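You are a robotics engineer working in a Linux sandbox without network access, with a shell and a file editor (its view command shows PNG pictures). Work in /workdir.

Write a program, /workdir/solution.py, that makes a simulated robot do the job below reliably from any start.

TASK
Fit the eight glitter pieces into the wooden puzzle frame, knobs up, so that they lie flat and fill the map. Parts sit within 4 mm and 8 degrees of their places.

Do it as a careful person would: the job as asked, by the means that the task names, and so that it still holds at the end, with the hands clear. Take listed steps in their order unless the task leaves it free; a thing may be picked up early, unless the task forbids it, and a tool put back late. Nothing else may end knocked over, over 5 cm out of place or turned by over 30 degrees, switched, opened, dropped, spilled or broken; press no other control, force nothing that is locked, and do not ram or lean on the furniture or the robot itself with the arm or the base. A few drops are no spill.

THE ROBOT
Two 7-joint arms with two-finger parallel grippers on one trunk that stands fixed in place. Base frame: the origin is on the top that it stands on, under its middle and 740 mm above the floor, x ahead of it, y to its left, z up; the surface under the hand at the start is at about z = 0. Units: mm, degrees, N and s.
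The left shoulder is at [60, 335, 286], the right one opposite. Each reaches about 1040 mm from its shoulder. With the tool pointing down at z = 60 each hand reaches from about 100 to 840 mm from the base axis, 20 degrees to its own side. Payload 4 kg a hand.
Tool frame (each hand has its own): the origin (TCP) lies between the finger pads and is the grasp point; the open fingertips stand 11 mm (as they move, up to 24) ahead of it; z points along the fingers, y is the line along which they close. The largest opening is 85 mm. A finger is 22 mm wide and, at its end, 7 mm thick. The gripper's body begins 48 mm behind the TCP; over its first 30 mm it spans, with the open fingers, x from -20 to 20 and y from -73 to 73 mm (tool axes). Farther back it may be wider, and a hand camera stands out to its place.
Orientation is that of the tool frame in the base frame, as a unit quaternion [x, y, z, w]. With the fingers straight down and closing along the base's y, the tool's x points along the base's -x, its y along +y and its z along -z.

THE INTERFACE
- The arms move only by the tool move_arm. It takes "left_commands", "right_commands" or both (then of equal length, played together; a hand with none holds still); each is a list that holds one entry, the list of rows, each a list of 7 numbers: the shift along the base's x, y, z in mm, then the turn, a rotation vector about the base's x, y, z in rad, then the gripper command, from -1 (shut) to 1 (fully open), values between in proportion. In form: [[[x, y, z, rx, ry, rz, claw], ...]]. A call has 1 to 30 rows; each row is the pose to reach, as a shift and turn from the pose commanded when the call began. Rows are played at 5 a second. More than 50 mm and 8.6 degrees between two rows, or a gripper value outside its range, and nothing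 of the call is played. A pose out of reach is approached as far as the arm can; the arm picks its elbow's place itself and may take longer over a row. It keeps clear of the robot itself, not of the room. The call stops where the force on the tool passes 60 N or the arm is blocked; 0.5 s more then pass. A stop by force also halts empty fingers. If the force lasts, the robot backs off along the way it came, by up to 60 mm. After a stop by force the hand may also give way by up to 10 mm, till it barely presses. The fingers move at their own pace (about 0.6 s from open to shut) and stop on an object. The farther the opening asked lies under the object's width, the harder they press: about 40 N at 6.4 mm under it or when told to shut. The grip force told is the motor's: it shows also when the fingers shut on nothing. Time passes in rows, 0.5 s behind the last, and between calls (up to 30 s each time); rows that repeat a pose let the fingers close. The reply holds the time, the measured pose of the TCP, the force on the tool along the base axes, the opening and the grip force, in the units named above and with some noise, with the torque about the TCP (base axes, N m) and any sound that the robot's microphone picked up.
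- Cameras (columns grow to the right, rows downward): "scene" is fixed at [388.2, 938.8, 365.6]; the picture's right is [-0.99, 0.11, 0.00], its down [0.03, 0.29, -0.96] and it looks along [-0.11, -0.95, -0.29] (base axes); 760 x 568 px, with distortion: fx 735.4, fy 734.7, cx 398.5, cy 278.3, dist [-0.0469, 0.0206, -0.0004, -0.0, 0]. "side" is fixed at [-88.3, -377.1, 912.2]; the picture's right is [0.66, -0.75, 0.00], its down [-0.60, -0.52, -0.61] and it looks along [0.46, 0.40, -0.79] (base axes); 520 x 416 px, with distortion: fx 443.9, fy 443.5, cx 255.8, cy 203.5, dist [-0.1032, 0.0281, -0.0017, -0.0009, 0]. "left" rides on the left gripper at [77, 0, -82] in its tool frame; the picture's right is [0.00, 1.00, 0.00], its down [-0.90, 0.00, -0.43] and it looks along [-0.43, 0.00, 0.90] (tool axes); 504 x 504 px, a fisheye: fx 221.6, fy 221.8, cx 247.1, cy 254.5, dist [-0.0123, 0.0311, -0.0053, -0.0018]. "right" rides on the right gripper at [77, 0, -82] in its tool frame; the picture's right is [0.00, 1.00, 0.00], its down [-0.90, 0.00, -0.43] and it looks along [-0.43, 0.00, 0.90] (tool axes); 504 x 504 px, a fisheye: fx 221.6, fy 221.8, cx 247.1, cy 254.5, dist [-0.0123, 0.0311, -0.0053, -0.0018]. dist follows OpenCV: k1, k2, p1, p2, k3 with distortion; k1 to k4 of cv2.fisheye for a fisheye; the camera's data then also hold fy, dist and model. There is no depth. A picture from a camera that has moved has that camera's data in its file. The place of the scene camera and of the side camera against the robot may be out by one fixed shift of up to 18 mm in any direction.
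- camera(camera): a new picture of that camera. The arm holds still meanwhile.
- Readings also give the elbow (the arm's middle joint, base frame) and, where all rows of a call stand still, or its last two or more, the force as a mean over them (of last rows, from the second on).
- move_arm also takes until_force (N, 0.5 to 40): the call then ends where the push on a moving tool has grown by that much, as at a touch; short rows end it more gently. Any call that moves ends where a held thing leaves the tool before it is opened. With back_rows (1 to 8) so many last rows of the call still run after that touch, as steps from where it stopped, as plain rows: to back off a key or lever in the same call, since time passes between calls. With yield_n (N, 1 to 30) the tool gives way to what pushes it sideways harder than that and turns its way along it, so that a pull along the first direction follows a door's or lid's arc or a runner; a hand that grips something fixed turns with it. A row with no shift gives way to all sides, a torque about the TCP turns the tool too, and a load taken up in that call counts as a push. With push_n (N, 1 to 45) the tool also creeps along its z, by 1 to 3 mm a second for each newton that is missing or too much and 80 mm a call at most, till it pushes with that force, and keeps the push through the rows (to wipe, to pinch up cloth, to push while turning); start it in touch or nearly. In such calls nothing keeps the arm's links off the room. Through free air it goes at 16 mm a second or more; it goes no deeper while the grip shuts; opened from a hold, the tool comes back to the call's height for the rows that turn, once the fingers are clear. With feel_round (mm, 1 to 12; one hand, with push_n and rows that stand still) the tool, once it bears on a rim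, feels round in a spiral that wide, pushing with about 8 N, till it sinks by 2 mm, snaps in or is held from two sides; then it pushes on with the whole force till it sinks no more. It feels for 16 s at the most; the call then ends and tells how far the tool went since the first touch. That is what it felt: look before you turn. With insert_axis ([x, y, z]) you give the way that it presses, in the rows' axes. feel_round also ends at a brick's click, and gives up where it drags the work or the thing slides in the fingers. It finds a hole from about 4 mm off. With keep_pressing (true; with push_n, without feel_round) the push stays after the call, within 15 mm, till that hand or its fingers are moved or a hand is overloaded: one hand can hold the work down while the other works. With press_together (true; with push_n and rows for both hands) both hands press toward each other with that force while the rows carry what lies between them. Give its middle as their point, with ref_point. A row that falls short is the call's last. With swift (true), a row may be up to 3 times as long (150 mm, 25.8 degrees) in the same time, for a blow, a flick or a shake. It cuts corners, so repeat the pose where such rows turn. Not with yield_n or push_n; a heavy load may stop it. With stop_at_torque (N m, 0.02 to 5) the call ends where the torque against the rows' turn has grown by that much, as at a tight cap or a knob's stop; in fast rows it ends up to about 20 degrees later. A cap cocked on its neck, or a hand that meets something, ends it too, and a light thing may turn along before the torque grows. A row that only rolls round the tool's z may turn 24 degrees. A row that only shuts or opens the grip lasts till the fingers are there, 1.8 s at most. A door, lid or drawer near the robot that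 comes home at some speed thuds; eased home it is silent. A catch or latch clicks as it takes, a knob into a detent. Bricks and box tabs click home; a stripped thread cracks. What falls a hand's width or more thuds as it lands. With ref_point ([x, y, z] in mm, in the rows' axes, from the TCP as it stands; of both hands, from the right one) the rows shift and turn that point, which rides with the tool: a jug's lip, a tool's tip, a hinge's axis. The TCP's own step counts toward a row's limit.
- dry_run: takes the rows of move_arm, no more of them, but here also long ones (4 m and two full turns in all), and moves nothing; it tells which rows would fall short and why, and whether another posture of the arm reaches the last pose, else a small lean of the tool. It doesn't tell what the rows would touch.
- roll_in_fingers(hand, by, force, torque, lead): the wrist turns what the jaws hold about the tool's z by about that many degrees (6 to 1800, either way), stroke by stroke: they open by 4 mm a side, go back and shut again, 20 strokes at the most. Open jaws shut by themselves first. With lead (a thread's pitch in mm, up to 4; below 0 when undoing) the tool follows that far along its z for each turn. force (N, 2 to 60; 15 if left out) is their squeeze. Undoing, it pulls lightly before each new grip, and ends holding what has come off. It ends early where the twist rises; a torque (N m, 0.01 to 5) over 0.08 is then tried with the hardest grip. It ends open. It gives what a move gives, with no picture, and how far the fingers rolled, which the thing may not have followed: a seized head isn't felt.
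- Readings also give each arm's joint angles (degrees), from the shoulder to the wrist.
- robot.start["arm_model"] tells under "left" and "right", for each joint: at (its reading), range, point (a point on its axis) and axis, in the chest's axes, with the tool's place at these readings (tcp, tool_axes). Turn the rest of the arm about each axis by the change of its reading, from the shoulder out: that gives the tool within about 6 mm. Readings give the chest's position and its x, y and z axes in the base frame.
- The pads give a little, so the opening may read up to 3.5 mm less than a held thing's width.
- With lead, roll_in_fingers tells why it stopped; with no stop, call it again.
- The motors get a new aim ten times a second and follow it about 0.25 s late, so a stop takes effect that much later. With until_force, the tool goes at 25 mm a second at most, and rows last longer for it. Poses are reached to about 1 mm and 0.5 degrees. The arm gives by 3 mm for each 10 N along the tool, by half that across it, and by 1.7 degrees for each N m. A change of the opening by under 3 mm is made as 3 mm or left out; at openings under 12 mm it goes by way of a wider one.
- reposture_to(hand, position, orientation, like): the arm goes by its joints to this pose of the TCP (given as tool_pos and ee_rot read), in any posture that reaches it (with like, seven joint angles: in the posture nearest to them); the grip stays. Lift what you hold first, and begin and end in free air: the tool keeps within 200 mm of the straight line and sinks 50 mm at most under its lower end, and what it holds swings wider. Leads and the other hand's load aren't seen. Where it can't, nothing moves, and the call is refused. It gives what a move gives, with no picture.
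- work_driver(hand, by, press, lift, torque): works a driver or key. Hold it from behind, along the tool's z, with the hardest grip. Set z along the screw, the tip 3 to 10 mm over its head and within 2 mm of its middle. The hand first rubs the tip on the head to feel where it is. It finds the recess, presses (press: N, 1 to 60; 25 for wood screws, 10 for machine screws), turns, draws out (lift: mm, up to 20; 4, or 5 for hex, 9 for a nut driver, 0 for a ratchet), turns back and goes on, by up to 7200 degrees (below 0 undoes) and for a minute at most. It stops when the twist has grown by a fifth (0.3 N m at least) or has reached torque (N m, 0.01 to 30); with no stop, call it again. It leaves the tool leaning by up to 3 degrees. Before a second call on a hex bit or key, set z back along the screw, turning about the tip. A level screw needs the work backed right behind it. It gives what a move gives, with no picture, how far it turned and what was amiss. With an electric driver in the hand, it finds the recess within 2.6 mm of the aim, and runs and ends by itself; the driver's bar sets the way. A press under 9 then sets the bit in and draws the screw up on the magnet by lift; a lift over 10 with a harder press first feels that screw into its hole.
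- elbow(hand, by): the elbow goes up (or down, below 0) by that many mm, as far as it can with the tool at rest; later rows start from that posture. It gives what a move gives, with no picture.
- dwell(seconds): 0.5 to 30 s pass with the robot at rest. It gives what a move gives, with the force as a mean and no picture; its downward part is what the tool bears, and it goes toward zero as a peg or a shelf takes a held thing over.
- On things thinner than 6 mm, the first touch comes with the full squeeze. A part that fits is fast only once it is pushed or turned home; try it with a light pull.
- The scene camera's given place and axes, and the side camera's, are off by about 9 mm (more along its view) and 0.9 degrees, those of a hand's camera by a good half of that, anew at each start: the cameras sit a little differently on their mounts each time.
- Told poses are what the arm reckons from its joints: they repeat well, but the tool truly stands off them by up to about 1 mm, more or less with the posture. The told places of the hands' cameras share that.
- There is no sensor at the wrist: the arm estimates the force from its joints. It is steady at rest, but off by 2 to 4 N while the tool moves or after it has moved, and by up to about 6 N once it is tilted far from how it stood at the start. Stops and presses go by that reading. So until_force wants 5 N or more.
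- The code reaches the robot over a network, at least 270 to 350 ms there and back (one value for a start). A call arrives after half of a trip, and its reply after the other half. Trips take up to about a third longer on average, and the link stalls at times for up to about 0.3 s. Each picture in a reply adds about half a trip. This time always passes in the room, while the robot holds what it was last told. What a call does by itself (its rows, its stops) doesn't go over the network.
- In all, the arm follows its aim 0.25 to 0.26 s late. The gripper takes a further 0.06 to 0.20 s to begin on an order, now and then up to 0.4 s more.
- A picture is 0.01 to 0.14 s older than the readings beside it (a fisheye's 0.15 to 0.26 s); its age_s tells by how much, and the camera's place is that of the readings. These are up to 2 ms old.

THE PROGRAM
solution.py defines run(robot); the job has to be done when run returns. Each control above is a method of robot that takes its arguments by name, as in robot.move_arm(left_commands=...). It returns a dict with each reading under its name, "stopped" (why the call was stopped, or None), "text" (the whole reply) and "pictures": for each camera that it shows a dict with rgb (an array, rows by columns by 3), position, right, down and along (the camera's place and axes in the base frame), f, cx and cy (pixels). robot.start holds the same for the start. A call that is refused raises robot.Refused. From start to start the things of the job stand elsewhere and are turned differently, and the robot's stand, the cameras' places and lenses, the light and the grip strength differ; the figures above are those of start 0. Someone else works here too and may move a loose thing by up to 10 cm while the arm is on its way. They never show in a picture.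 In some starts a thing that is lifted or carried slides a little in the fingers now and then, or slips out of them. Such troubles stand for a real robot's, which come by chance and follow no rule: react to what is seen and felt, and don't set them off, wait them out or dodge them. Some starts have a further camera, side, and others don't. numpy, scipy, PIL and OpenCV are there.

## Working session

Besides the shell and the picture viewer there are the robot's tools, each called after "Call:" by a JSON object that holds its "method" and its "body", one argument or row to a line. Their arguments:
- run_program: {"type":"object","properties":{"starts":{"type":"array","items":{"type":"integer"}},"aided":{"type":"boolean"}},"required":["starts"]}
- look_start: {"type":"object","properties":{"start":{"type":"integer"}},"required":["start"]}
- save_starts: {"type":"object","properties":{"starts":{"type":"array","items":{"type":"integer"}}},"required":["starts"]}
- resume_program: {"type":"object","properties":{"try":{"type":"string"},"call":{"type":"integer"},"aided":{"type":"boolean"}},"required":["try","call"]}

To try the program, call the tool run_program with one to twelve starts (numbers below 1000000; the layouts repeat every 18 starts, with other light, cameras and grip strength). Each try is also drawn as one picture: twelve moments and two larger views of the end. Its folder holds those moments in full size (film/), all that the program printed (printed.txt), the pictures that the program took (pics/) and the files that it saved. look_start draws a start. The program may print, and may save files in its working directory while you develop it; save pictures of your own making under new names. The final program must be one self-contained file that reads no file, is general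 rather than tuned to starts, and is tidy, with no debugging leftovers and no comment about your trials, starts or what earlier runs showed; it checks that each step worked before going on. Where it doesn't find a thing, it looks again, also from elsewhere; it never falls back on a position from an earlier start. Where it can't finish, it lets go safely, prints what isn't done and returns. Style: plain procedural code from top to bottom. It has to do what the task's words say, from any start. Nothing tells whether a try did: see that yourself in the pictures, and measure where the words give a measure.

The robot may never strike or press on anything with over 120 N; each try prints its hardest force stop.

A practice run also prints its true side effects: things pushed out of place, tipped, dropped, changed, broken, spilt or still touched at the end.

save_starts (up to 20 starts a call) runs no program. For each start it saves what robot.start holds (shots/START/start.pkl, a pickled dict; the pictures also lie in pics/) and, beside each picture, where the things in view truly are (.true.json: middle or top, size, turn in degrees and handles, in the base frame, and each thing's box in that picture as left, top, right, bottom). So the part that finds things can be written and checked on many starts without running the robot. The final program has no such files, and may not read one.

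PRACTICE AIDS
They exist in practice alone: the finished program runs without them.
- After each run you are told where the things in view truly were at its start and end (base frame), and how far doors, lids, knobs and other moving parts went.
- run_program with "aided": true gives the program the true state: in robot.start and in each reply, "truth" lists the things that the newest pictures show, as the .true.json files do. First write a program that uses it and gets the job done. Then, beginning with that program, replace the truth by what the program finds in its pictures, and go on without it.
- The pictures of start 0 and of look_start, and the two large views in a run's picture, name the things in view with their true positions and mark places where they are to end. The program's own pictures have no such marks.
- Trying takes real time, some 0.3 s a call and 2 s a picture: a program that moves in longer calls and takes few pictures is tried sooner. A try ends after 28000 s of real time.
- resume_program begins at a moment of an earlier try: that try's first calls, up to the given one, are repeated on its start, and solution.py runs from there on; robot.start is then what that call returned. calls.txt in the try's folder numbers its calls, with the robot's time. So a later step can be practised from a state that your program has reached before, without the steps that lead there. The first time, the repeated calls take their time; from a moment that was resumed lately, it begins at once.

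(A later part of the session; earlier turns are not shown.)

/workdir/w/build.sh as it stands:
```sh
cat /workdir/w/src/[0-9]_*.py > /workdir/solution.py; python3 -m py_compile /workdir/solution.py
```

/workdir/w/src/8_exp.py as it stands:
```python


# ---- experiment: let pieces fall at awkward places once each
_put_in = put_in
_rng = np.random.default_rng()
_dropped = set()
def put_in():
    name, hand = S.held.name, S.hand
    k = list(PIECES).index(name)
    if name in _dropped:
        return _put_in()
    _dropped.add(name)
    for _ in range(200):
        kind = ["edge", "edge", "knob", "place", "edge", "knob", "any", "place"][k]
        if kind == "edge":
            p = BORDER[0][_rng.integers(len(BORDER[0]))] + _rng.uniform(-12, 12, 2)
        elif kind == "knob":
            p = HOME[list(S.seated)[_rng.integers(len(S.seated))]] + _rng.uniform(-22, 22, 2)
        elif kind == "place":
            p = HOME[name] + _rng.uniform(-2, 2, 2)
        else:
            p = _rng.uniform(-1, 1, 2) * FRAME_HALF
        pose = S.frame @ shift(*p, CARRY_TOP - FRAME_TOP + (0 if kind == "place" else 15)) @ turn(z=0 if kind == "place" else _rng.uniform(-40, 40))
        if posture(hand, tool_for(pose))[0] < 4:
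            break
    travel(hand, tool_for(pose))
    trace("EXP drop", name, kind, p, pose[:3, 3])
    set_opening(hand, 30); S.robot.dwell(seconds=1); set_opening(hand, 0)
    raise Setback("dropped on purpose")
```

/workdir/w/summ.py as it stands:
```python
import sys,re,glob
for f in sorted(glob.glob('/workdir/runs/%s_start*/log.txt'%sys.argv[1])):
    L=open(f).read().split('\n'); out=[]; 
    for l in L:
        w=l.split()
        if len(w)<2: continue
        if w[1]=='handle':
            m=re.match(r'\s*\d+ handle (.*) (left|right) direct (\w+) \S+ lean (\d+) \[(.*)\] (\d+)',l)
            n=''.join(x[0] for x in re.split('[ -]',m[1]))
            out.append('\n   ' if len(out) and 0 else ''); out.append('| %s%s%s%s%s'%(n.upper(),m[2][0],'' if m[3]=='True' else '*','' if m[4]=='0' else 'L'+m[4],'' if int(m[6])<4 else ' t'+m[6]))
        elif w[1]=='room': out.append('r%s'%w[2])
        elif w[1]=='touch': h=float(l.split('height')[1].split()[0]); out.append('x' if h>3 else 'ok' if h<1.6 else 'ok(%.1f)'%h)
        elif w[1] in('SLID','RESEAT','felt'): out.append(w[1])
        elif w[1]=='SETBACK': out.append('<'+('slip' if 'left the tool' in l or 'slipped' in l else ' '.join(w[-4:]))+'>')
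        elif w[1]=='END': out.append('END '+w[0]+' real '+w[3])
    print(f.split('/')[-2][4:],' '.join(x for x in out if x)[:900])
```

Call:
{"method": "run_program", "body": {
  "starts": [30,31,32,33,34,35,22,29]
}}

```text
start 30: the program ran to its end; ended at 1316 s after 630 calls; force stops 0; side effects: none; picture: runs/011_start30/film.png
truly, at the start (base frame, mm): puzzle frame middle [341.0, -56.0, 19.0], turned -89.0 degrees; puzzle piece middle [341.0, -383.0, 21.0], turned 83.0 degrees; puzzle piece middle [523.0, 67.0, 21.0], turned 54.0 degrees; puzzle piece middle [302.0, 363.0, 19.0], turned 75.0 degrees; puzzle piece middle [524.0, -147.0, 21.0], turned 68.0 degrees; puzzle piece middle [168.0, -250.0, 13.0], turned 124.0 degrees; puzzle piece middle [442.0, 226.0, 21.0], turned -128.0 degrees; puzzle piece middle [236.0, 185.0, 21.0], turned 36.0 degrees; puzzle piece middle [526.0, -380.0, 21.0], turned -84.0 degrees; work board middle [384.0, -56.0, 4.0], turned -89.0 degrees
truly, at the end (base frame, mm): puzzle frame middle [341.0, -56.0, 19.0], turned -89.0 degrees; puzzle piece middle [376.0, 37.0, 35.0], turned -89.0 degrees; puzzle piece middle [322.0, 38.0, 35.0], turned -88.0 degrees; puzzle piece middle [369.0, -13.0, 35.0], turned -89.0 degrees; puzzle piece middle [311.0, -16.0, 35.0], turned -89.0 degrees; puzzle piece middle [373.0, -68.0, 35.0], turned -89.0 degrees; puzzle piece middle [306.0, -66.0, 35.0], turned -89.0 degrees; puzzle piece middle [379.0, -137.0, 35.0], turned -89.0 degrees; puzzle piece middle [305.0, -126.0, 35.0], turned -90.0 degrees
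Setback: dropped on purpose
Setback: dropped on purpose
Setback: the left arm finds no way to a pose
Setback: dropped on purpose
Setback: the right arm stopped: stopped in row 1 (right hand): the held thing left the tool; the commanded pose is now the measured one
Setback: the left arm stopped: stopped in row 4 (left hand): the force on the tool changed by as much as was asked; the commanded pose now lies on the row's line, as far along as the tool got
Setback: the left arm stopped: stopped in row 4 (left hand): the held thing left the tool; the commanded pose is now the measured one
Setback: the left arm stopped: stopped in row 4 (left hand): the force on the tool changed by as much as was asked; the commanded pose now lies on the row's line, as far along as the tool got
Setback: the left arm stopped: stopped in row 4 (left hand): the force on the tool changed by as much as was asked; the commanded pose now lies on the row's line, as far along as the tool got
Setback: the left arm stopped: stopped in row 4 (left hand): the force on the tool changed by as much as was asked; the commanded pose now lies on the row's line, as far along as the tool got
Setback: the right arm stopped: stopped in row 4 (right hand): the force on the tool changed by as much as was asked; the commanded pose now lies on the row's line, as far along as the tool got
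Setback: the right arm stopped: stopped in row 4 (right hand): the held thing left the tool; the commanded pose is now the measured one
Setback: the lakes piece is not where it was
Setback: dropped on purpose
Setback: dropped on purpose
Setback: dropped on purpose
Setback: dropped on purpose
Setback: dropped on purpose
All eight pieces lie in the frame.

start 31: the program ran to its end; ended at 1187 s after 619 calls; force stops 0; side effects: none; picture: runs/011_start31/film.png
truly, at the start (base frame, mm): puzzle frame middle [340.0, -46.0, 19.0], turned -90.0 degrees; puzzle piece middle [308.0, -260.0, 21.0], turned -134.0 degrees; puzzle piece middle [461.0, 162.0, 21.0], turned -128.0 degrees; puzzle piece middle [276.0, 311.0, 21.0], turned 26.0 degrees; puzzle piece middle [440.0, -271.0, 21.0], turned -165.0 degrees; puzzle piece middle [189.0, -317.0, 18.0], turned -146.0 degrees; puzzle piece middle [517.0, 287.0, 21.0], turned 176.0 degrees; puzzle piece middle [144.0, 152.0, 13.0], turned 64.0 degrees; puzzle piece middle [381.0, -431.0, 21.0], turned -95.0 degrees; work board middle [383.0, -46.0, 4.0], turned -90.0 degrees
truly, at the end (base frame, mm): puzzle frame middle [340.0, -46.0, 19.0], turned -90.0 degrees; puzzle piece middle [376.0, 46.0, 35.0], turned -90.0 degrees; puzzle piece middle [324.0, 49.0, 35.0], turned -90.0 degrees; puzzle piece middle [369.0, -3.0, 35.0], turned -90.0 degrees; puzzle piece middle [311.0, -4.0, 35.0], turned -90.0 degrees; puzzle piece middle [372.0, -58.0, 35.0], turned -90.0 degrees; puzzle piece middle [305.0, -55.0, 35.0], turned -91.0 degrees; puzzle piece middle [377.0, -127.0, 35.0], turned -90.0 degrees; puzzle piece middle [303.0, -116.0, 35.0], turned -90.0 degrees
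Setback: dropped on purpose
Setback: dropped on purpose
Setback: the left arm stopped: stopped (left hand): the held thing left the tool; the commanded pose is now the measured one
Setback: the right arm stopped: stopped (right hand): the held thing left the tool; the commanded pose is now the measured one
Setback: dropped on purpose
Setback: dropped on purpose
Setback: dropped on purpose
Setback: dropped on purpose
Setback: the left arm stopped: stopped (left hand): the held thing left the tool; the commanded pose is now the measured one
All eight pieces lie in the frame.

start 32: the program ran to its end; ended at 1201 s after 602 calls; force stops 0; side effects: none; picture: runs/011_start32/film.png
truly, at the start (base frame, mm): puzzle frame middle [301.0, -69.0, 19.0], turned -93.0 degrees; puzzle piece middle [165.0, -330.0, 13.0], turned -164.0 degrees; puzzle piece middle [552.0, 164.0, 21.0], turned 43.0 degrees; puzzle piece middle [333.0, 172.0, 21.0], turned -136.0 degrees; puzzle piece middle [501.0, -271.0, 21.0], turned 97.0 degrees; puzzle piece middle [301.0, -395.0, 21.0], turned -69.0 degrees; puzzle piece middle [406.0, 287.0, 21.0], turned 145.0 degrees; puzzle piece middle [103.0, 138.0, 13.0], turned 149.0 degrees; puzzle piece middle [477.0, -394.0, 21.0], turned 43.0 degrees; work board middle [392.0, -49.0, 4.0], turned -95.0 degrees
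truly, at the end (base frame, mm): puzzle frame middle [301.0, -69.0, 19.0], turned -93.0 degrees; puzzle piece middle [342.0, 21.0, 35.0], turned -93.0 degrees; puzzle piece middle [289.0, 26.0, 35.0], turned -93.0 degrees; puzzle piece middle [331.0, -28.0, 35.0], turned -94.0 degrees; puzzle piece middle [273.0, -26.0, 35.0], turned -94.0 degrees; puzzle piece middle [331.0, -83.0, 35.0], turned -93.0 degrees; puzzle piece middle [265.0, -76.0, 35.0], turned -94.0 degrees; puzzle piece middle [333.0, -152.0, 35.0], turned -93.0 degrees; puzzle piece middle [260.0, -137.0, 35.0], turned -93.0 degrees
Setback: dropped on purpose
Setback: the north-east piece is not where it was
Setback: dropped on purpose
Setback: dropped on purpose
Setback: dropped on purpose
Setback: dropped on purpose
Setback: dropped on purpose
Setback: dropped on purpose
Setback: the left arm stopped: stopped (left hand): the held thing left the tool; the commanded pose is now the measured one
All eight pieces lie in the frame.

start 33: the program ran to its end; ended at 1073 s after 551 calls; force stops 0; side effects: none; picture: runs/011_start33/film.png
truly, at the start (base frame, mm): puzzle frame middle [259.0, -20.0, 17.0], turned -16.0 degrees; puzzle piece middle [323.0, -361.0, 21.0], turned -109.0 degrees; puzzle piece middle [526.0, 121.0, 21.0], turned 131.0 degrees; puzzle piece middle [313.0, 272.0, 21.0], turned -24.0 degrees; puzzle piece middle [478.0, -3.0, 21.0], turned 175.0 degrees; puzzle piece middle [195.0, -277.0, 18.0], turned -5.0 degrees; puzzle piece middle [481.0, 371.0, 21.0], turned -172.0 degrees; puzzle piece middle [188.0, 260.0, 18.0], turned 12.0 degrees; puzzle piece middle [464.0, -342.0, 21.0], turned -42.0 degrees; work board middle [384.0,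 -11.0, 4.0], turned -89.0 degrees
truly, at the end (base frame, mm): puzzle frame middle [258.0, -20.0, 17.0], turned -16.0 degrees; puzzle piece middle [180.0, 40.0, 33.0], turned -16.0 degrees; puzzle piece middle [163.0, -11.0, 32.0], turned -15.0 degrees; puzzle piece middle [226.0, 20.0, 33.0], turned -17.0 degrees; puzzle piece middle [210.0, -38.0, 33.0], turned -17.0 degrees; puzzle piece middle [279.0, 6.0, 34.0], turned -17.0 degrees; puzzle piece middle [257.0, -57.0, 34.0], turned -17.0 degrees; puzzle piece middle [346.0, -8.0, 35.0], turned -16.0 degrees; puzzle piece middle [314.0, -76.0, 35.0], turned -16.0 degrees
Setback: dropped on purpose
Setback: dropped on purpose
Setback: dropped on purpose
Setback: dropped on purpose
Setback: dropped on purpose
Setback: the right arm stopped: stopped in row 5 (right hand): the held thing left the tool; the commanded pose is now the measured one
Setback: dropped on purpose
Setback: dropped on purpose
Setback: dropped on purpose
All eight pieces lie in the frame.

start 34: the program ran to its end; ended at 1102 s after 588 calls; force stops 0; side effects: none; picture: runs/011_start34/film.png
truly, at the start (base frame, mm): puzzle frame middle [347.0, -128.0, 19.0], turned -91.0 degrees; puzzle piece middle [236.0, -503.0, 21.0], turned 35.0 degrees; puzzle piece middle [515.0, -56.0, 21.0], turned 15.0 degrees; puzzle piece middle [334.0, 118.0, 21.0], turned 180.0 degrees; puzzle piece middle [531.0, -300.0, 21.0], turned 40.0 degrees; puzzle piece middle [201.0, -325.0, 19.0], turned -112.0 degrees; puzzle piece middle [480.0, 136.0, 21.0], turned -56.0 degrees; puzzle piece middle [208.0, 165.0, 19.0], turned -91.0 degrees; puzzle piece middle [494.0, -505.0, 21.0], turned -165.0 degrees; work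 board middle [390.0, -129.0, 4.0], turned -91.0 degrees
truly, at the end (base frame, mm): puzzle frame middle [347.0, -129.0, 19.0], turned -91.0 degrees; puzzle piece middle [385.0, -36.0, 35.0], turned -91.0 degrees; puzzle piece middle [332.0, -33.0, 35.0], turned -91.0 degrees; puzzle piece middle [377.0, -86.0, 35.0], turned -91.0 degrees; puzzle piece middle [318.0, -86.0, 35.0], turned -92.0 degrees; puzzle piece middle [379.0, -140.0, 35.0], turned -91.0 degrees; puzzle piece middle [312.0, -136.0, 35.0], turned -91.0 degrees; puzzle piece middle [382.0, -210.0, 35.0], turned -91.0 degrees; puzzle piece middle [308.0, -198.0, 35.0], turned -91.0 degrees
Setback: dropped on purpose
Setback: the south-east piece is not where it was
Setback: dropped on purpose
Setback: dropped on purpose
Setback: dropped on purpose
Setback: dropped on purpose
Setback: dropped on purpose
Setback: dropped on purpose
Setback: dropped on purpose
All eight pieces lie in the frame.

start 35: the program ran to its end; ended at 1025 s after 538 calls; force stops 0; side effects: none; picture: runs/011_start35/film.png
truly, at the start (base frame, mm): puzzle frame middle [289.0, 1.0, 17.0], turned 14.0 degrees; puzzle piece middle [222.0, -413.0, 13.0], turned -82.0 degrees; puzzle piece middle [512.0, 166.0, 21.0], turned 97.0 degrees; puzzle piece middle [253.0, 337.0, 21.0], turned -158.0 degrees; puzzle piece middle [486.0, -217.0, 21.0], turned -32.0 degrees; puzzle piece middle [184.0, -217.0, 13.0], turned 167.0 degrees; puzzle piece middle [452.0, 359.0, 21.0], turned 115.0 degrees; puzzle piece middle [302.0, 221.0, 21.0], turned -140.0 degrees; puzzle piece middle [544.0, -344.0, 21.0], turned 60.0 degrees; work board middle [392.0, 3.0, 4.0], turned -86.0 degrees
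truly, at the end (base frame, mm): puzzle frame middle [289.0, 1.0, 17.0], turned 14.0 degrees; puzzle piece middle [190.0, 13.0, 33.0], turned 14.0 degrees; puzzle piece middle [202.0, -39.0, 33.0], turned 14.0 degrees; puzzle piece middle [240.0, 18.0, 33.0], turned 15.0 degrees; puzzle piece middle [257.0, -38.0, 33.0], turned 15.0 degrees; puzzle piece middle [293.0, 34.0, 34.0], turned 15.0 degrees; puzzle piece middle [306.0, -31.0, 34.0], turned 15.0 degrees; puzzle piece middle [359.0, 56.0, 35.0], turned 15.0 degrees; puzzle piece middle [366.0, -18.0, 35.0], turned 14.0 degrees
Setback: dropped on purpose
Setback: dropped on purpose
Setback: dropped on purpose
Setback: dropped on purpose
Setback: the right arm stopped: stopped (right hand): the held thing left the tool; the commanded pose is now the measured one
Setback: dropped on purpose
Setback: dropped on purpose
Setback: the right arm stopped: stopped in row 4 (right hand): the held thing left the tool; the commanded pose is now the measured one
Setback: dropped on purpose
All eight pieces lie in the frame.

start 22: the program ran to its end; ended at 1177 s after 594 calls; force stops 0; side effects: none; picture: runs/011_start22/film.png
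truly, at the start (base frame, mm): puzzle frame middle [246.0, -20.0, 19.0], turned -106.0 degrees; puzzle piece middle [151.0, -409.0, 18.0], turned -148.0 degrees; puzzle piece middle [484.0, 118.0, 21.0], turned 31.0 degrees; puzzle piece middle [293.0, 228.0, 21.0], turned 177.0 degrees; puzzle piece middle [463.0, -146.0, 21.0], turned 108.0 degrees; puzzle piece middle [45.0, -175.0, 13.0], turned 96.0 degrees; puzzle piece middle [457.0, 321.0, 21.0], turned 125.0 degrees; puzzle piece middle [138.0, 212.0, 18.0], turned 87.0 degrees; puzzle piece middle [457.0, -474.0, 21.0], turned 145.0 degrees; work board middle [342.0, -74.0, 4.0], turned -89.0 degrees
truly, at the end (base frame, mm): puzzle frame middle [246.0, -20.0, 19.0], turned -106.0 degrees; puzzle piece middle [306.0, 59.0, 35.0], turned -106.0 degrees; puzzle piece middle [256.0, 75.0, 35.0], turned -106.0 degrees; puzzle piece middle [285.0, 14.0, 35.0], turned -106.0 degrees; puzzle piece middle [229.0, 28.0, 35.0], turned -106.0 degrees; puzzle piece middle [273.0, -39.0, 35.0], turned -106.0 degrees; puzzle piece middle [209.0, -18.0, 35.0], turned -106.0 degrees; puzzle piece middle [259.0, -107.0, 35.0], turned -106.0 degrees; puzzle piece middle [191.0, -76.0, 35.0], turned -106.0 degrees
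Setback: dropped on purpose
Setback: dropped on purpose
Setback: dropped on purpose
Setback: dropped on purpose
Setback: dropped on purpose
Setback: the northern plains piece is not where it was
Setback: dropped on purpose
Setback: dropped on purpose
Setback: dropped on purpose
All eight pieces lie in the frame.

start 29: the program ran to its end; ended at 1177 s after 585 calls; force stops 0; side effects: none; picture: runs/011_start29/film.png
truly, at the start (base frame, mm): puzzle frame middle [345.0, 28.0, 19.0], turned -89.0 degrees; puzzle piece middle [317.0, -308.0, 21.0], turned -17.0 degrees; puzzle piece middle [492.0, 246.0, 21.0], turned 143.0 degrees; puzzle piece middle [304.0, 333.0, 21.0], turned 23.0 degrees; puzzle piece middle [525.0, -188.0, 21.0], turned -11.0 degrees; puzzle piece middle [245.0, -189.0, 21.0], turned -159.0 degrees; puzzle piece middle [460.0, 423.0, 21.0], turned -40.0 degrees; puzzle piece middle [184.0, 269.0, 18.0], turned 162.0 degrees; puzzle piece middle [424.0, -367.0, 21.0], turned 51.0 degrees; work board middle [388.0, 29.0, 4.0], turned -89.0 degrees
truly, at the end (base frame, mm): puzzle frame middle [345.0, 28.0, 19.0], turned -89.0 degrees; puzzle piece middle [380.0, 121.0, 35.0], turned -89.0 degrees; puzzle piece middle [327.0, 122.0, 35.0], turned -88.0 degrees; puzzle piece middle [373.0, 72.0, 35.0], turned -89.0 degrees; puzzle piece middle [315.0, 69.0, 35.0], turned -90.0 degrees; puzzle piece middle [377.0, 17.0, 35.0], turned -90.0 degrees; puzzle piece middle [310.0, 19.0, 35.0], turned -89.0 degrees; puzzle piece middle [384.0, -52.0, 35.0], turned -89.0 degrees; puzzle piece middle [309.0, -42.0, 35.0], turned -89.0 degrees
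Setback: the right arm finds no way to a pose
Setback: the north-east piece is not where it was
Setback: dropped on purpose
Setback: dropped on purpose
Setback: dropped on purpose
Setback: dropped on purpose
Setback: dropped on purpose
Setback: dropped on purpose
Setback: dropped on purpose
Setback: dropped on purpose
All eight pieces lie in the frame.
```

```bash
cd /workdir; mv w/src/8_exp.py w/exp_drop.py; sh w/build.sh; python3 w/summ.py 011 | sed 's/<SETBACK dropped on purpose>/D/g; s/<dropped on purpose>/D/g' | cut -c1-800; grep -h "REFUSED" runs/011_*/log.txt; grep -h " found .*True" runs/011_*/log.txt
```

```text
start22 | NEr t5 D | NEl r0.66 ok | SEr D | SEl*L24 | SEl r0.66 ok | Ll D | Ll t5 r0.84 ok | Gl D | NPr D | NPr t32 <not where it was> | NPr r1.49 ok | SPr D | SPr t20 r0.56 x ok | NWr*L32 t8 | NWr D | NWr r0.56 ok | SWr D | SWr t4 r0.41 x ok END 1177 real 1711
start29 | NEr*L8 t6 <way to a pose> | NEr*L8 t6 | NEr <not where it was> | NEr D | NEl t22 r0.66 ok | SEr t4 D | SEl t32 r0.65 ok | Ll D | Ll r0.63 ok | Gl D | NPr D | NPr*L8 t32 | NPr SLID r0.94 ok | SPr D | SPr t16 r0.5 ok | NWl D | NWl r0.62 ok | SWl D END 1177 real 1704
start30 | NEr D | NEr SLID r0.66 ok | SEr D | SEr t32 r0.7 ok | Ll <way to a pose> | Ll D | NEr <slip> | NEl <as the tool got> <slip> | NEl <as the tool got> | NEl <as the tool got> | NEl <as the tool got> | NEr <as the tool got> <slip> | Ll t24 <not where it was> | Ll t19 r1.58 ok | Gl D | NPl t11 D | NPl t29 r1.16 ok | SPl D | SPl t17 r0.91 ok | NWr D | NWr t11 r0.75 ok | SWr D END 1316 real 1811
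start31 | NEr D | NEr t19 r0.66 ok | SEr SLID D | SEl t23 r0.58 ok | Ll*L8 t7 <slip> | Ll*L8 t7 | Lr <slip> | Lr t25 r0.83 SLID ok | Gl D | Gl r0.78 ok | NPr D | NPr r1.18 ok | SPr D | SPr r0.27 ok | NWl D | NWl t4 r0.2 ok | SWl <slip> | SWl r0.67 x ok END 1187 real 1674
start32 | NEr D | NEr t24 <not where it was> | NEr SLID r0.66 ok | SEr D | SEl SLID r0.74 x x x ok | Ll*L16 | Ll D | Ll r0.82 ok | Gl D | NPr D | NPr t30 r0.93 ok | SPr D | SPr r0.56 ok | NWl*L8 | NWr D | NWr r0.86 ok | SWl <slip> | SWl r0.72 x ok END 1201 real 1740
start33 | NEr t7 D | NEr r0.66 ok | SEr D | SEr t6 r0.73 ok | Ll*L8 t9 | Ll D | Ll t18 r0.59 ok | Gl SLID D | NPr D | NPr t31 r1.02 ok | SPr <slip> | SPr D | SPl t10 r0.52 ok | NWr D | NWr r0.63 ok | SWr D END 1073 real 1573
start34 | NEr t6 D | NEr t22 r0.66 ok | SEr <not where it was> | SEr D | SEl t6 r0.25 ok | Ll*L8 t8 | Ll D | Ll t22 r1.02 ok | Gl D | NPl SLID D | NPl r0.93 ok | SPr D | SPr r0.24 ok | NWr*L8 | NWr D | NWr t5 r0.52 ok | SWr D | SWr t9 r0.75 ok END 1102 real 1571
start35 | NEr D | NEr t18 r0.66 ok | SEr D | SEr r0.55 ok | Ll D | Ll r0.98 ok | Gl D | NPr <slip> | NPr r1.19 SLID ok | SPr D | SPr t16 r0.42 ok | NWl*L16 | NWr D | NWr t4 r0.17 x ok | SWr <slip> | SWr D END 1025 real 1479
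  93 REFUSED 0 [183.48 379.59 115.41]
 104 REFUSED 1 [183.48 379.59 115.41]
 106 REFUSED 1 [183.48 379.59 115.41]
 109 REFUSED 2 [183.48 379.59 115.41]
 352 REFUSED 0 [ 182.85 -347.95  115.17]
 361 REFUSED 1 [ 182.85 -347.95  115.17]
 369 REFUSED 1 [ 182.85 -347.95  115.17]
 379 REFUSED 2 [ 182.85 -347.95  115.17]
 738 found northern plains 1.22 [257.35 183.88  23.53] 32 True
 447 found lakes 1.31 [ 340.86 -141.3    51.3 ] 24 True
 951 found northern plains 1.4 [202.64  10.61  20.52] 29 True
```

```bash
cd /workdir; awk '/handle lakes/,/EXP drop lakes/' runs/011_start30/log.txt | grep -v " fit \|seen\|seated" | cut -c1-165 | sed -n '1,95p'
```

```text
 343 handle lakes left direct True -60 lean 0 [ 171.63 -255.2    13.89] 2
 352       swing r [ 354. -330.  561.] [  0.  -8.   0.  68.   0. 105.   0.] [  1.  -8.   1.  68.   0. 105.   0.]
 352 REFUSED 0 [ 182.85 -347.95  115.17]
 361       swing l [400. 130. 125.] [  30.   25.    0.  112.    0.   43. -144.] [  32.   26.    2.  112.   -2.   43. -142.]
 361 REFUSED 1 [ 182.85 -347.95  115.17]
 369       swing l [400. 130. 125.] [ 30.  25.   0. 112.   0.  43.  -0.] [ 29.  26.  -2. 112.   2.  43.  -2.]
 369 REFUSED 1 [ 182.85 -347.95  115.17]
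 370       swing l [400. 130. 125.] [ 30.  25.   0. 112.   0.  43.  -0.] [ 29.  26.  -2. 112.   2.  43.  -2.]
 379       swing l [400. 130. 125.] [  30.   25.    0.  112.    0.   43. -144.] [  32.   26.    2.  112.   -1.   42. -142.]
 379 REFUSED 2 [ 182.85 -347.95  115.17]
 379 SETBACK the left arm finds no way to a pose
 379 handle lakes left direct True 10 lean 0 [ 171.63 -255.2    13.89] 2
 396       swing l [ 242. -325.  115.] [ 74.  60.   0.  43.  -1.  75. 152.] [ 73.  60.  -3.  43.   1.  75. 151.]
 400       move pick_up l [ 0.88  0.07  0.42  0.06 -0.4   0.06] [ 1.5 -2.3  0.3] 
 402       move pick_up l [ 0.27  0.03 -0.   -0.   -0.25  0.06] [-0.1 -1.   0.3] 
 406       move pick_up l [-0.12 -0.48 -0.93 -0.23  0.02 -0.1 ] [ 0.7  0.3 -1.1] 
 408       move pick_up l [-0.23  0.19  0.56 -0.19  0.13  0.05] [ 0.2  0.2 -0.8] 
 412       move pick_up l [ 0.21  0.07 -0.2  -0.   -0.   -0.  ] [ 0.1 -0.8 -3.2] 
 414       move pick_up l [-0.14 -0.28 -0.53  0.11 -0.04  0.  ] [ 1.3  0.8 -1.5] 
 415    held 0.91 drop 0.6 [ 0.3  -0.05 -0.05  0.15 -0.1  -0.01] 12.8
 423       swing l [ 351. -139.  112.] [58. 43.  0. 80. -0. 57. 17.] [57. 43. -1. 80.  0. 57. 18.]
 423 EXP drop lakes knob [82.19  7.42] [ 350.63 -139.02   86.1 ]
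 770 handle lakes left direct True -100 lean 0 [ 340.86 -141.3    51.3 ] 24
 777       swing r [ 354. -330.  561.] [  0.  -8.   0.  68.   0. 105.   0.] [  2.  -8.   2.  68.   0. 105.  -0.]
 784       swing l [ 413. -181.  150.] [ 65.  41.   0.  82.  27.  46. 124.] [ 63.  41.  -2.  82.  29.  46. 123.]
 786 SETBACK the lakes piece is not where it was
 786 handle lakes left direct True 100 lean 0 [ 336.3  -131.83   51.  ] 19
 799       swing l [244. -86. 151.] [ 74.  22.   0. 116.  25.  29. -68.] [ 75.  22.   1. 116.  25.  29. -68.]
 802       move pick_up l [ 0.3  -0.92  0.72  0.04  0.03  0.17] [-0.6 -0.8 -0.5] 
 804       move pick_up l [-0.03  0.56 -0.65  0.04  0.15  0.31] [ 0.2 -1.2  0.7] 
 809       move pick_up l [-0.03  0.15  0.14  0.   -0.17 -0.24] [ 0.3 -0.1 -0.7] 
 811       move pick_up l [-0.47  0.25 -0.11 -0.13 -0.13 -0.12] [ 0.4 -1.2  0.1] 
 814       move pick_up l [-0.11 -0.63  0.02  0.   -0.    0.  ] [ 0.2 -1.2 -3.1] 
 816       move pick_up l [ 0.52  0.34  0.42  0.   -0.    0.  ] [ 0.7 -0.8 -2.9] 
 817    held 0.77 drop -0.9 [ 0.56 -0.37  0.05  0.04 -0.05 -0.33] 12.8
 817 room 1.58 [-0.45 -1.08  0.    0.    0.   -0.13]
 820       swing l [375. -62. 101.] [ 51.  39.   0.  92.  -0.  50. -63.] [ 51.  39.   0.  91.   0.  50. -63.]
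 821    held 0.83 drop -0.1 [-0.38  0.    0.02 -0.08  0.17  0.06] 12.8
 823       move put_in l [-0.22 -0.22  0.17  0.21  0.24  0.07] [ 1.  -1.5  0. ] 
 825       move feel_in l [0.07 0.23 0.17 0.21 0.24 0.07] [ 0.5 -0.2  0.9] 
 826    held 0.87 drop -0.1 [-0.12  0.02  0.03  0.02  0.04  0.12] 12.8
 828       move feel_in l [-0.31  0.3  -0.62 -0.08  0.22 -0.03] [0.4 0.2 0.8] 
 832       move feel_in l [-0.04 -0.13 -2.62  0.06  0.01 -0.03] [0.7 0.2 1.2] stopped in row 14 (left hand): the force on the tool changed by as much as was asked; t
 832 touch lakes 0 height -0.38 [-0.15 -0.06 -0.38 -0.01  0.06  0.03] [0.7, 0.2, 1.2]
 833       move put_in l [-0.71 -0.22  0.1   0.18 -0.1   0.11] [-1.4  2.   0. ] 
 837       move clear_hand l [ 0.15  0.13 -0.2  -0.11 -0.01  0.  ] [ 0.2 -0.6 -0.8] 
 840       move rise l [ 0.55  0.31 -0.09 -0.11 -0.01  0.  ] [ 0.6 -0.6 -1.1] 
 842       swing l [295.  -1. 105.] [ 55.  29.   0. 111.   0.  40. -55.] [ 54.  29.  -0. 111.   0.  40. -55.]
 846       swing l [ 297. -111.  105.] [ 62.  38.   0.  92.   0.  50. -62.] [ 62.  38.   0.  92.   0.  50. -62.]
 847 handle gulf left direct True 110 lean 0 [433.2  227.69  16.97] 1
 855       swing l [338. 259. 118.] [ 15.  15.   0. 131.   1.  33.   3.] [ 13.  16.  -2. 131.   2.  32.   2.]
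 858       move pick_up l [ 0.99  0.39  0.54 -0.36 -0.27  0.14] [ 0.8 -0.4  0.1] 
 860       move pick_up l [ 0.04 -0.43 -0.25  0.23 -0.25 -0.31] [ 0.9 -0.1 -0.4] 
 865       move pick_up l [-0.89 -0.05 -0.14 -0.02  0.01 -0.09] [ 0.1 -1.1  0. ] 
 867       move pick_up l [-0.01  0.39  0.47 -0.02  0.01 -0.09] [ 1.7 -1.   1.6] 
 870       move pick_up l [-0.09 -0.29  0.01 -0.    0.    0.11] [ 1.7 -0.5 -1.6] 
 872       move pick_up l [ 0.86  0.02 -0.63  0.02  0.11  0.11] [ 0.5  0.3 -1.4] 
 873    held 0.68 drop -0.8 [ 0.95  0.75 -0.01 -0.07  0.12  0.6 ] 12.8
 879       swing l [298. -67.  99.] [ 59.  35.   0. 101.  -0.  44. -80.] [ 59.  35.   1. 101.  -0.  44. -79.]
 879 EXP drop gulf place [ 10.88 -42.45] [298.93 -67.67  72.42]
 884 SETBACK dropped on purpose
 888       move clear_hand l [ 0.06  0.19 -0.4  -0.    0.   -0.  ] [ 1.1 -0.5 -2. ] 
 892       swing l [301. -24. 105.] [ 56.  31.   0. 107.  -0.  42. -86.] [ 56.  31.   1. 107.  -1.  42. -85.]
 896       swing l [ 299. -123.  105.] [ 62.  39.   0.  89.  -0.  51. -77.] [ 62.  40.  -0.  89.   0.  52. -77.]
 897 handle northern plains left direct True 90 lean 0 [307.69 357.9   20.97] 11
 904       swing l [404. 337. 122.] [ -11.   22.    0.  120.  -17.   41. -141.] [ -10.   22.    2.  120.  -18.   42. -140.]
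 908       move pick_up l [ 1.03  0.17 -0.29  0.18 -0.28  0.15] [ 2.1 -1.7 -0.3] 
 909       move pick_up l [ 0.29 -0.33  0.26  0.2  -0.15  0.25] [-0.4 -1.  -0.7] 
 914       move pick_up l [ 0.25 -0.26 -0.3   0.01 -0.22  0.21] [-0.2 -1.2 -1.1] 
 916       move pick_up l [-0.13  0.06  0.12  0.07  0.2  -0.17] [ 1.7 -1.  -1.2] 
 919       move pick_up l [-0.02 -0.06  0.21  0.    0.   -0.  ] [ 1.1 -1.3 -2.4] 
 921       move pick_up l [ 0.14 -0.24  0.02 -0.12  0.01 -0.01] [ 2.  -1.4 -3.7] 
 922    held 0.85 drop 0.0 [ 0.24 -0.21  0.01 -0.33  0.08 -0.11] 13.1
 928       swing l [235.  19. 114.] [ 61.  23.   0. 119.   1.  37. -83.] [ 61.  23.   0. 119.   0.  37. -83.]
 928 EXP drop northern plains edge [ -76.54 -104.83] [234.79  18.86  87.22]
 933 SETBACK dropped on purpose
 937       move clear_hand l [ 0.04  0.09 -0.1  -0.11 -0.02 -0.  ] [ 1.  -0.6 -2.4] 
 941       swing l [301. -23. 105.] [ 56.  31.   0. 107.   0.  42. -86.] [ 56.  31.   0. 107.  -1.  42. -85.]
 945       swing l [ 299. -122.  105.] [ 62.  39.   0.  90.  -0.  51. -77.] [ 62.  40.  -0.  89.   0.  52. -77.]
 950       swing l [191.   7. 170.] [ 68.  16.   0. 116.  -0.  48. -83.] [ 66.  16.  -2. 116.   0.  48. -83.]
 951 found northern plains 1.4 [202.64  10.61  20.52] 29 True
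 951 handle northern plains left direct True 10 lean 0 [202.64  10.61  20.52] 29
 968       swing l [133.  80. 119.] [106.  20.   0. 137.  43.  41. -65.] [105.  20.  -1. 137.  44.  41. -65.]
 971       move pick_up l [ 0.48  0.16  0.54 -0.1  -0.17  0.09] [-1.5  0.3 -1. ] 
 973       move pick_up l [-0.26 -0.35 -0.34 -0.03 -0.08  0.07] [-0.3  0.   0.7] 
 978       move pick_up l [ 0.1   0.41 -0.24 -0.09 -0.15  0.03] [-0.9  0.1 -0.2] 
 980       move pick_up l [-0.37 -0.71  0.53 -0.   -0.22  0.05] [-0.4  0.1 -0.4] 
 983       move pick_up l [-0.28 -0.11 -0.31 -0.16 -0.02 -0.  ] [-0.2 -1.  -2.5] 
 985       move pick_up l [-0.03  0.16  0.1  -0.16 -0.02 -0.  ] [-0.4 -0.6 -2.3] 
 986    held 0.92 drop 0.8 [ 0.42 -0.15 -0.06 -0.02 -0.18 -0.4 ] 12.8
 986 room 1.16 [-1.75 -0.96  0.    0.    0.    0.85]
 993       swing l [362. -10. 100.] [ 49.  34.   0. 102.   0.  45.  29.] [ 48.  34.  -1. 102.   2.  44.  28.]
 994    held 0.94 drop -0.2 [-0.18 -0.1   0.02 -0.04  0.2   0.02] 12.8
 996       move put_in l [-0.22  0.08 -0.38 -0.05 -0.14  0.17] [-0.6  0.1 -1.1] 
 998       move feel_in l [-0.32  0.12  0.62 -0.13 -0.23  0.17] [ 0.9 -0.3  0.5] 
```

```bash
cd /workdir/w; wc -l src/*; cat build.sh; cat src/0_head.py; cat src/9_dev.py; cut -c1-200 src/1_model.py | head -60
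```

```text
   14 src/0_head.py
   54 src/1_model.py
  108 src/2_geom.py
  266 src/3_vision.py
  219 src/4_motion.py
  567 src/5_task.py
   42 src/9_dev.py
 1270 total
cat /workdir/w/src/[0-9]_*.py > /workdir/solution.py; python3 -m py_compile /workdir/solution.py
"""Fit the eight knobbed pieces of a map puzzle into their wooden frame.

The hand cameras are calibrated on the frame, and the outlines of frame and pieces are fitted to the edges in their
pictures. Each piece is taken by its knob, lined up over its place, lowered in and checked. Units: mm, degrees, N.
A pose is a 4x4 matrix. A piece's origin is the foot of its knob, the frame's is the middle of its top.
"""
import itertools
from types import SimpleNamespace

import cv2
import numpy as np
from scipy.optimize import minimize
from scipy.spatial.transform import Rotation



# ---- development logging
import pickle as _pk, time as _tm, traceback as _tb, os as _os
np.set_printoptions(precision=2, suppress=True, linewidth=220)
_log = open("log.txt", "w"); _N = [0]; _V = []
def trace(*a):
    print("%4.0f" % S.reading["time"], *a, file=_log, flush=True)
def _wrap(name, after):
    f = globals()[name]
    def g(*a, **k):
        r = f(*a, **k); after(r, *a, **k); return r
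    globals()[name] = g
def _after_look(v, hand):
    import sys
    v.n = len(_V)
    _V.append(dict(hand=hand, pic=v.lens, tool=v.tool, read=told_tool(hand), opening=v.opening, by=sys._getframe(2).f_code.co_name + "/" + sys._getframe(3).f_code.co_name, frame=getattr(S, "frame", None), loose=dict(S.loose), inside=dict(S.seated),
                   held=S.held and (S.held.name, S.held.pose), mount=dict(S.mount), time=S.reading["time"], q=joints_of(hand)))
_wrap("look", _after_look)
def _after_fit(r, views, name, pose, *a, **k):
    import sys
    by = sys._getframe(2).f_code.co_name
    if by not in ("search_piece", "<genexpr>", "measure_held"):
        trace("   fit", by, name, [getattr(v, "n", -1) for v in views], "share %.2f" % r[1], untwist(between(pose, r[0])))
_wrap("fit", _after_fit)
def _after_move(r, hand, goal, *a, **k):
    import sys
    f = sys._getframe(2)
    if f.f_code.co_name in ("must_move", "hold_at"): f = f.f_back
    trace("      move", f.f_code.co_name, hand[0], untwist(between(goal, tool_of(hand))), np.array(S.reading[hand + "_contact_force"]), (r or "")[:90])
_wrap("move", _after_move)
_wrap("swing_to", lambda r, hand, tool, q: trace("      swing", hand[0], tool[:3, 3].round(), q.round(), joints_of(hand).round()))
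_run = run
def run(robot):
    t0 = _tm.time(); c0 = _tm.process_time()
    try:
        _run(robot)
    except BaseException:
        _tb.print_exc(file=_log); _log.flush(); raise
    finally:
        trace("END real %.0f cpu %.0f" % (_tm.time() - t0, _tm.process_time() - c0))
        _pk.dump(_V, open("views.pkl", "wb"))
# The puzzle, in the axes of the map (x east, y north). Outlines run anticlockwise.
RECESS = np.array([
    (-123.24, 8.71), (-109.62, -24.94), (-94.3, -40.33), (-81.58, -44.23), (-69.85, -51.15), (-58.4, -53.08),
    (-41.7, -52.57), (-33.47, -61.35), (-27.14, -65.51), (-11.43, -67.38), (-3.1, -81.64), (6.35, -82.69),
    (9.76, -74.33), (16.65, -67.35), (25.37, -61.35), (38.44, -61.8), (44.96, -59.52), (48.11, -54.49),
    (65.86, -51.13), (75.53, -54.35), (87.28, -73.04), (92.12, -75.1), (96.38, -71.73), (95.82, -63.42),
    (85.58, -39.03), (90.75, -27.71), (105.96, -7.4), (105.28, 0.9), (102.13, 7.33), (106.94, 15.95), (106.85, 30.07),
    (117.54, 39.97), (116.22, 49.62), (123.28, 68.27), (120.17, 73.44), (118.68, 81.59), (114.12, 83.54),
    (109.32, 78.63), (107.38, 63.41), (101.96, 57.92), (91.1, 53.05), (87.54, 44.38), (79.8, 40.8), (76.56, 33.24),
    (69.52, 27.96), (66.86, 27.43), (63.32, 29.05), (62.24, 37.54), (54.92, 48.61), (44.86, 53.65), (34.88, 55.63),
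    (25.01, 51.24), (21.26, 58.88), (15.72, 61.21), (-0.51, 62.65), (-21.93, 60.44), (-54.52, 60.39), (-85.12, 61.44),
    (-98.92, 65.39), (-106.97, 65.04), (-118.47, 57.05)])
# Each piece: the place of its knob in the finished map, and its outline about that knob.
PIECES = {
    "north-east": ((86.39, 17.59), [
        (-47.8, 20.86), (-38.84, 16.81), (-38.81, 3.94), (-47.8, 0.01), (-45.87, -17.03), (-30.09, -18.05),
        (-26.06, -27.04), (-13.98, -27.07), (-9.79, -18.09), (18.05, -16.76), (14.86, -10.24), (19.75, -1.48),
        (19.69, 12.83), (30.32, 22.72), (29.02, 32.16), (36.03, 50.63), (33.02, 55.59), (31.69, 63.13),
        (28.24, 65.05), (23.89, 61.11), (21.8, 45.56), (15.99, 39.66), (5.28, 34.89), (1.81, 26.26), (-5.98, 22.66),
        (-9.12, 15.28), (-14.62, 11.01), (-18.55, 8.55), (-23.77, 10.93), (-24.83, 19.56), (-31.9, 30.29),
        (-40.28, 34.74), (-47.24, 36.55)]),
    "south-east": ((62.04, -30.50), [
        (-19.49, 12.15), (-28.55, 8.15), (-28.53, -2.17), (-19.57, -6.06), (-18.92, -28.99), (-14.42, -23.3),
        (3.82, -19.82), (14.0, -23.2), (25.69, -41.94), (30.02, -43.7), (33.59, -40.84), (33.06, -33.1),
        (22.71, -8.54), (28.13, 3.31), (43.16, 23.34), (42.56, 30.29), (15.22, 28.99), (11.03, 19.98), (-2.4, 20.03),
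        (-6.47, 29.03), (-21.55, 29.98)]),
    "lakes": ((7.98, 34.93), [
        (-21.27, 8.77), (-31.38, 4.69), (-31.18, -7.74), (-21.31, -11.58), (-22.39, -30.48), (-6.43, -32.45),
        (-2.27, -23.42), (11.44, -23.44), (15.31, -33.36), (31.49, -34.38), (29.5, -16.64), (38.57, -12.66),
        (38.52, -1.22), (29.56, 2.86), (29.98, 19.25), (27.06, 19.97), (16.66, 15.33), (12.83, 23.22), (8.03, 25.49),
        (-8.21, 26.96), (-21.6, 25.67)]),
    "gulf": ((12.36, -42.79), [
        (-28.13, 29.1), (-18.16, 25.05), (-18.05, 12.49), (-28.96, 8.65), (-31.28, -5.02), (-37.95, -22.08),
        (-23.35, -23.89), (-15.07, -38.17), (-6.54, -39.15), (-3.21, -31.02), (3.78, -23.97), (12.75, -17.8),
        (25.98, -18.3), (29.74, -16.89), (29.09, 5.53), (20.15, 9.4), (20.06, 21.12), (29.03, 25.11), (27.09, 42.31),
        (10.2, 43.39), (6.36, 53.21), (-6.03, 53.25), (-10.21, 44.17), (-27.18, 46.24)]),
    "northern plains": ((-43.03, 22.23), [
        (-28.51, 24.15), (-18.49, 19.74), (-18.67, 5.25), (-28.46, 1.35), (-26.5, -15.97), (-9.88, -16.79),
        (-5.67, -25.71), (6.67, -25.76), (10.72, -16.62), (27.58, -17.82), (28.61, 0.4), (18.83, 4.21),
        (18.54, 18.04), (28.65, 22.15), (28.38, 37.78), (9.94, 37.36), (-10.77, 37.4), (-29.1, 37.99)]),
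    "southern plains": ((-43.87, -28.14), [
        (-23.61, 17.83), (-33.62, 12.61), (-33.61, 1.61), (-23.79, -2.5), (-22.98, -22.75), (-14.58, -24.14),
        (2.46, -23.66), (11.2, -32.92), (17.16, -36.66), (23.91, -19.4), (26.35, -5.18), (37.11, -1.37),
        (37.02, 9.69), (27.04, 13.75), (27.95, 31.48), (12.21, 32.61), (8.2, 23.58), (-5.51, 23.64), (-9.75, 32.58),
        (-25.45, 33.31)]),
    "north-west": ((-95.91, 40.15), [
        (-24.32, -8.6), (-26.5, -30.67), (-10.4, -31.67), (-6.32, -22.71), (6.38, -22.75), (10.31, -32.69),
        (25.3, -33.68), (23.33, -15.89), (33.21, -11.94), (33.33, 1.13), (23.38, 5.51), (22.69, 20.04),
        (10.74, 20.47), (-3.01, 24.44), (-10.83, 24.1), (-21.83, 16.48)]),
    "south-west": ((-95.47, -8.95), [
        (-22.67, 6.78), (-13.33, -15.69), (1.55, -30.63), (14.18, -34.54), (27.56, -41.89), (26.77, -22.4),
        (16.9, -18.28), (16.88, -5.94), (26.85, -0.73), (25.07, 14.32), (9.14, 15.36), (5.21, 25.29), (-6.06, 25.31),
        (-10.16, 16.33), (-26.46, 17.32)]),
}
```

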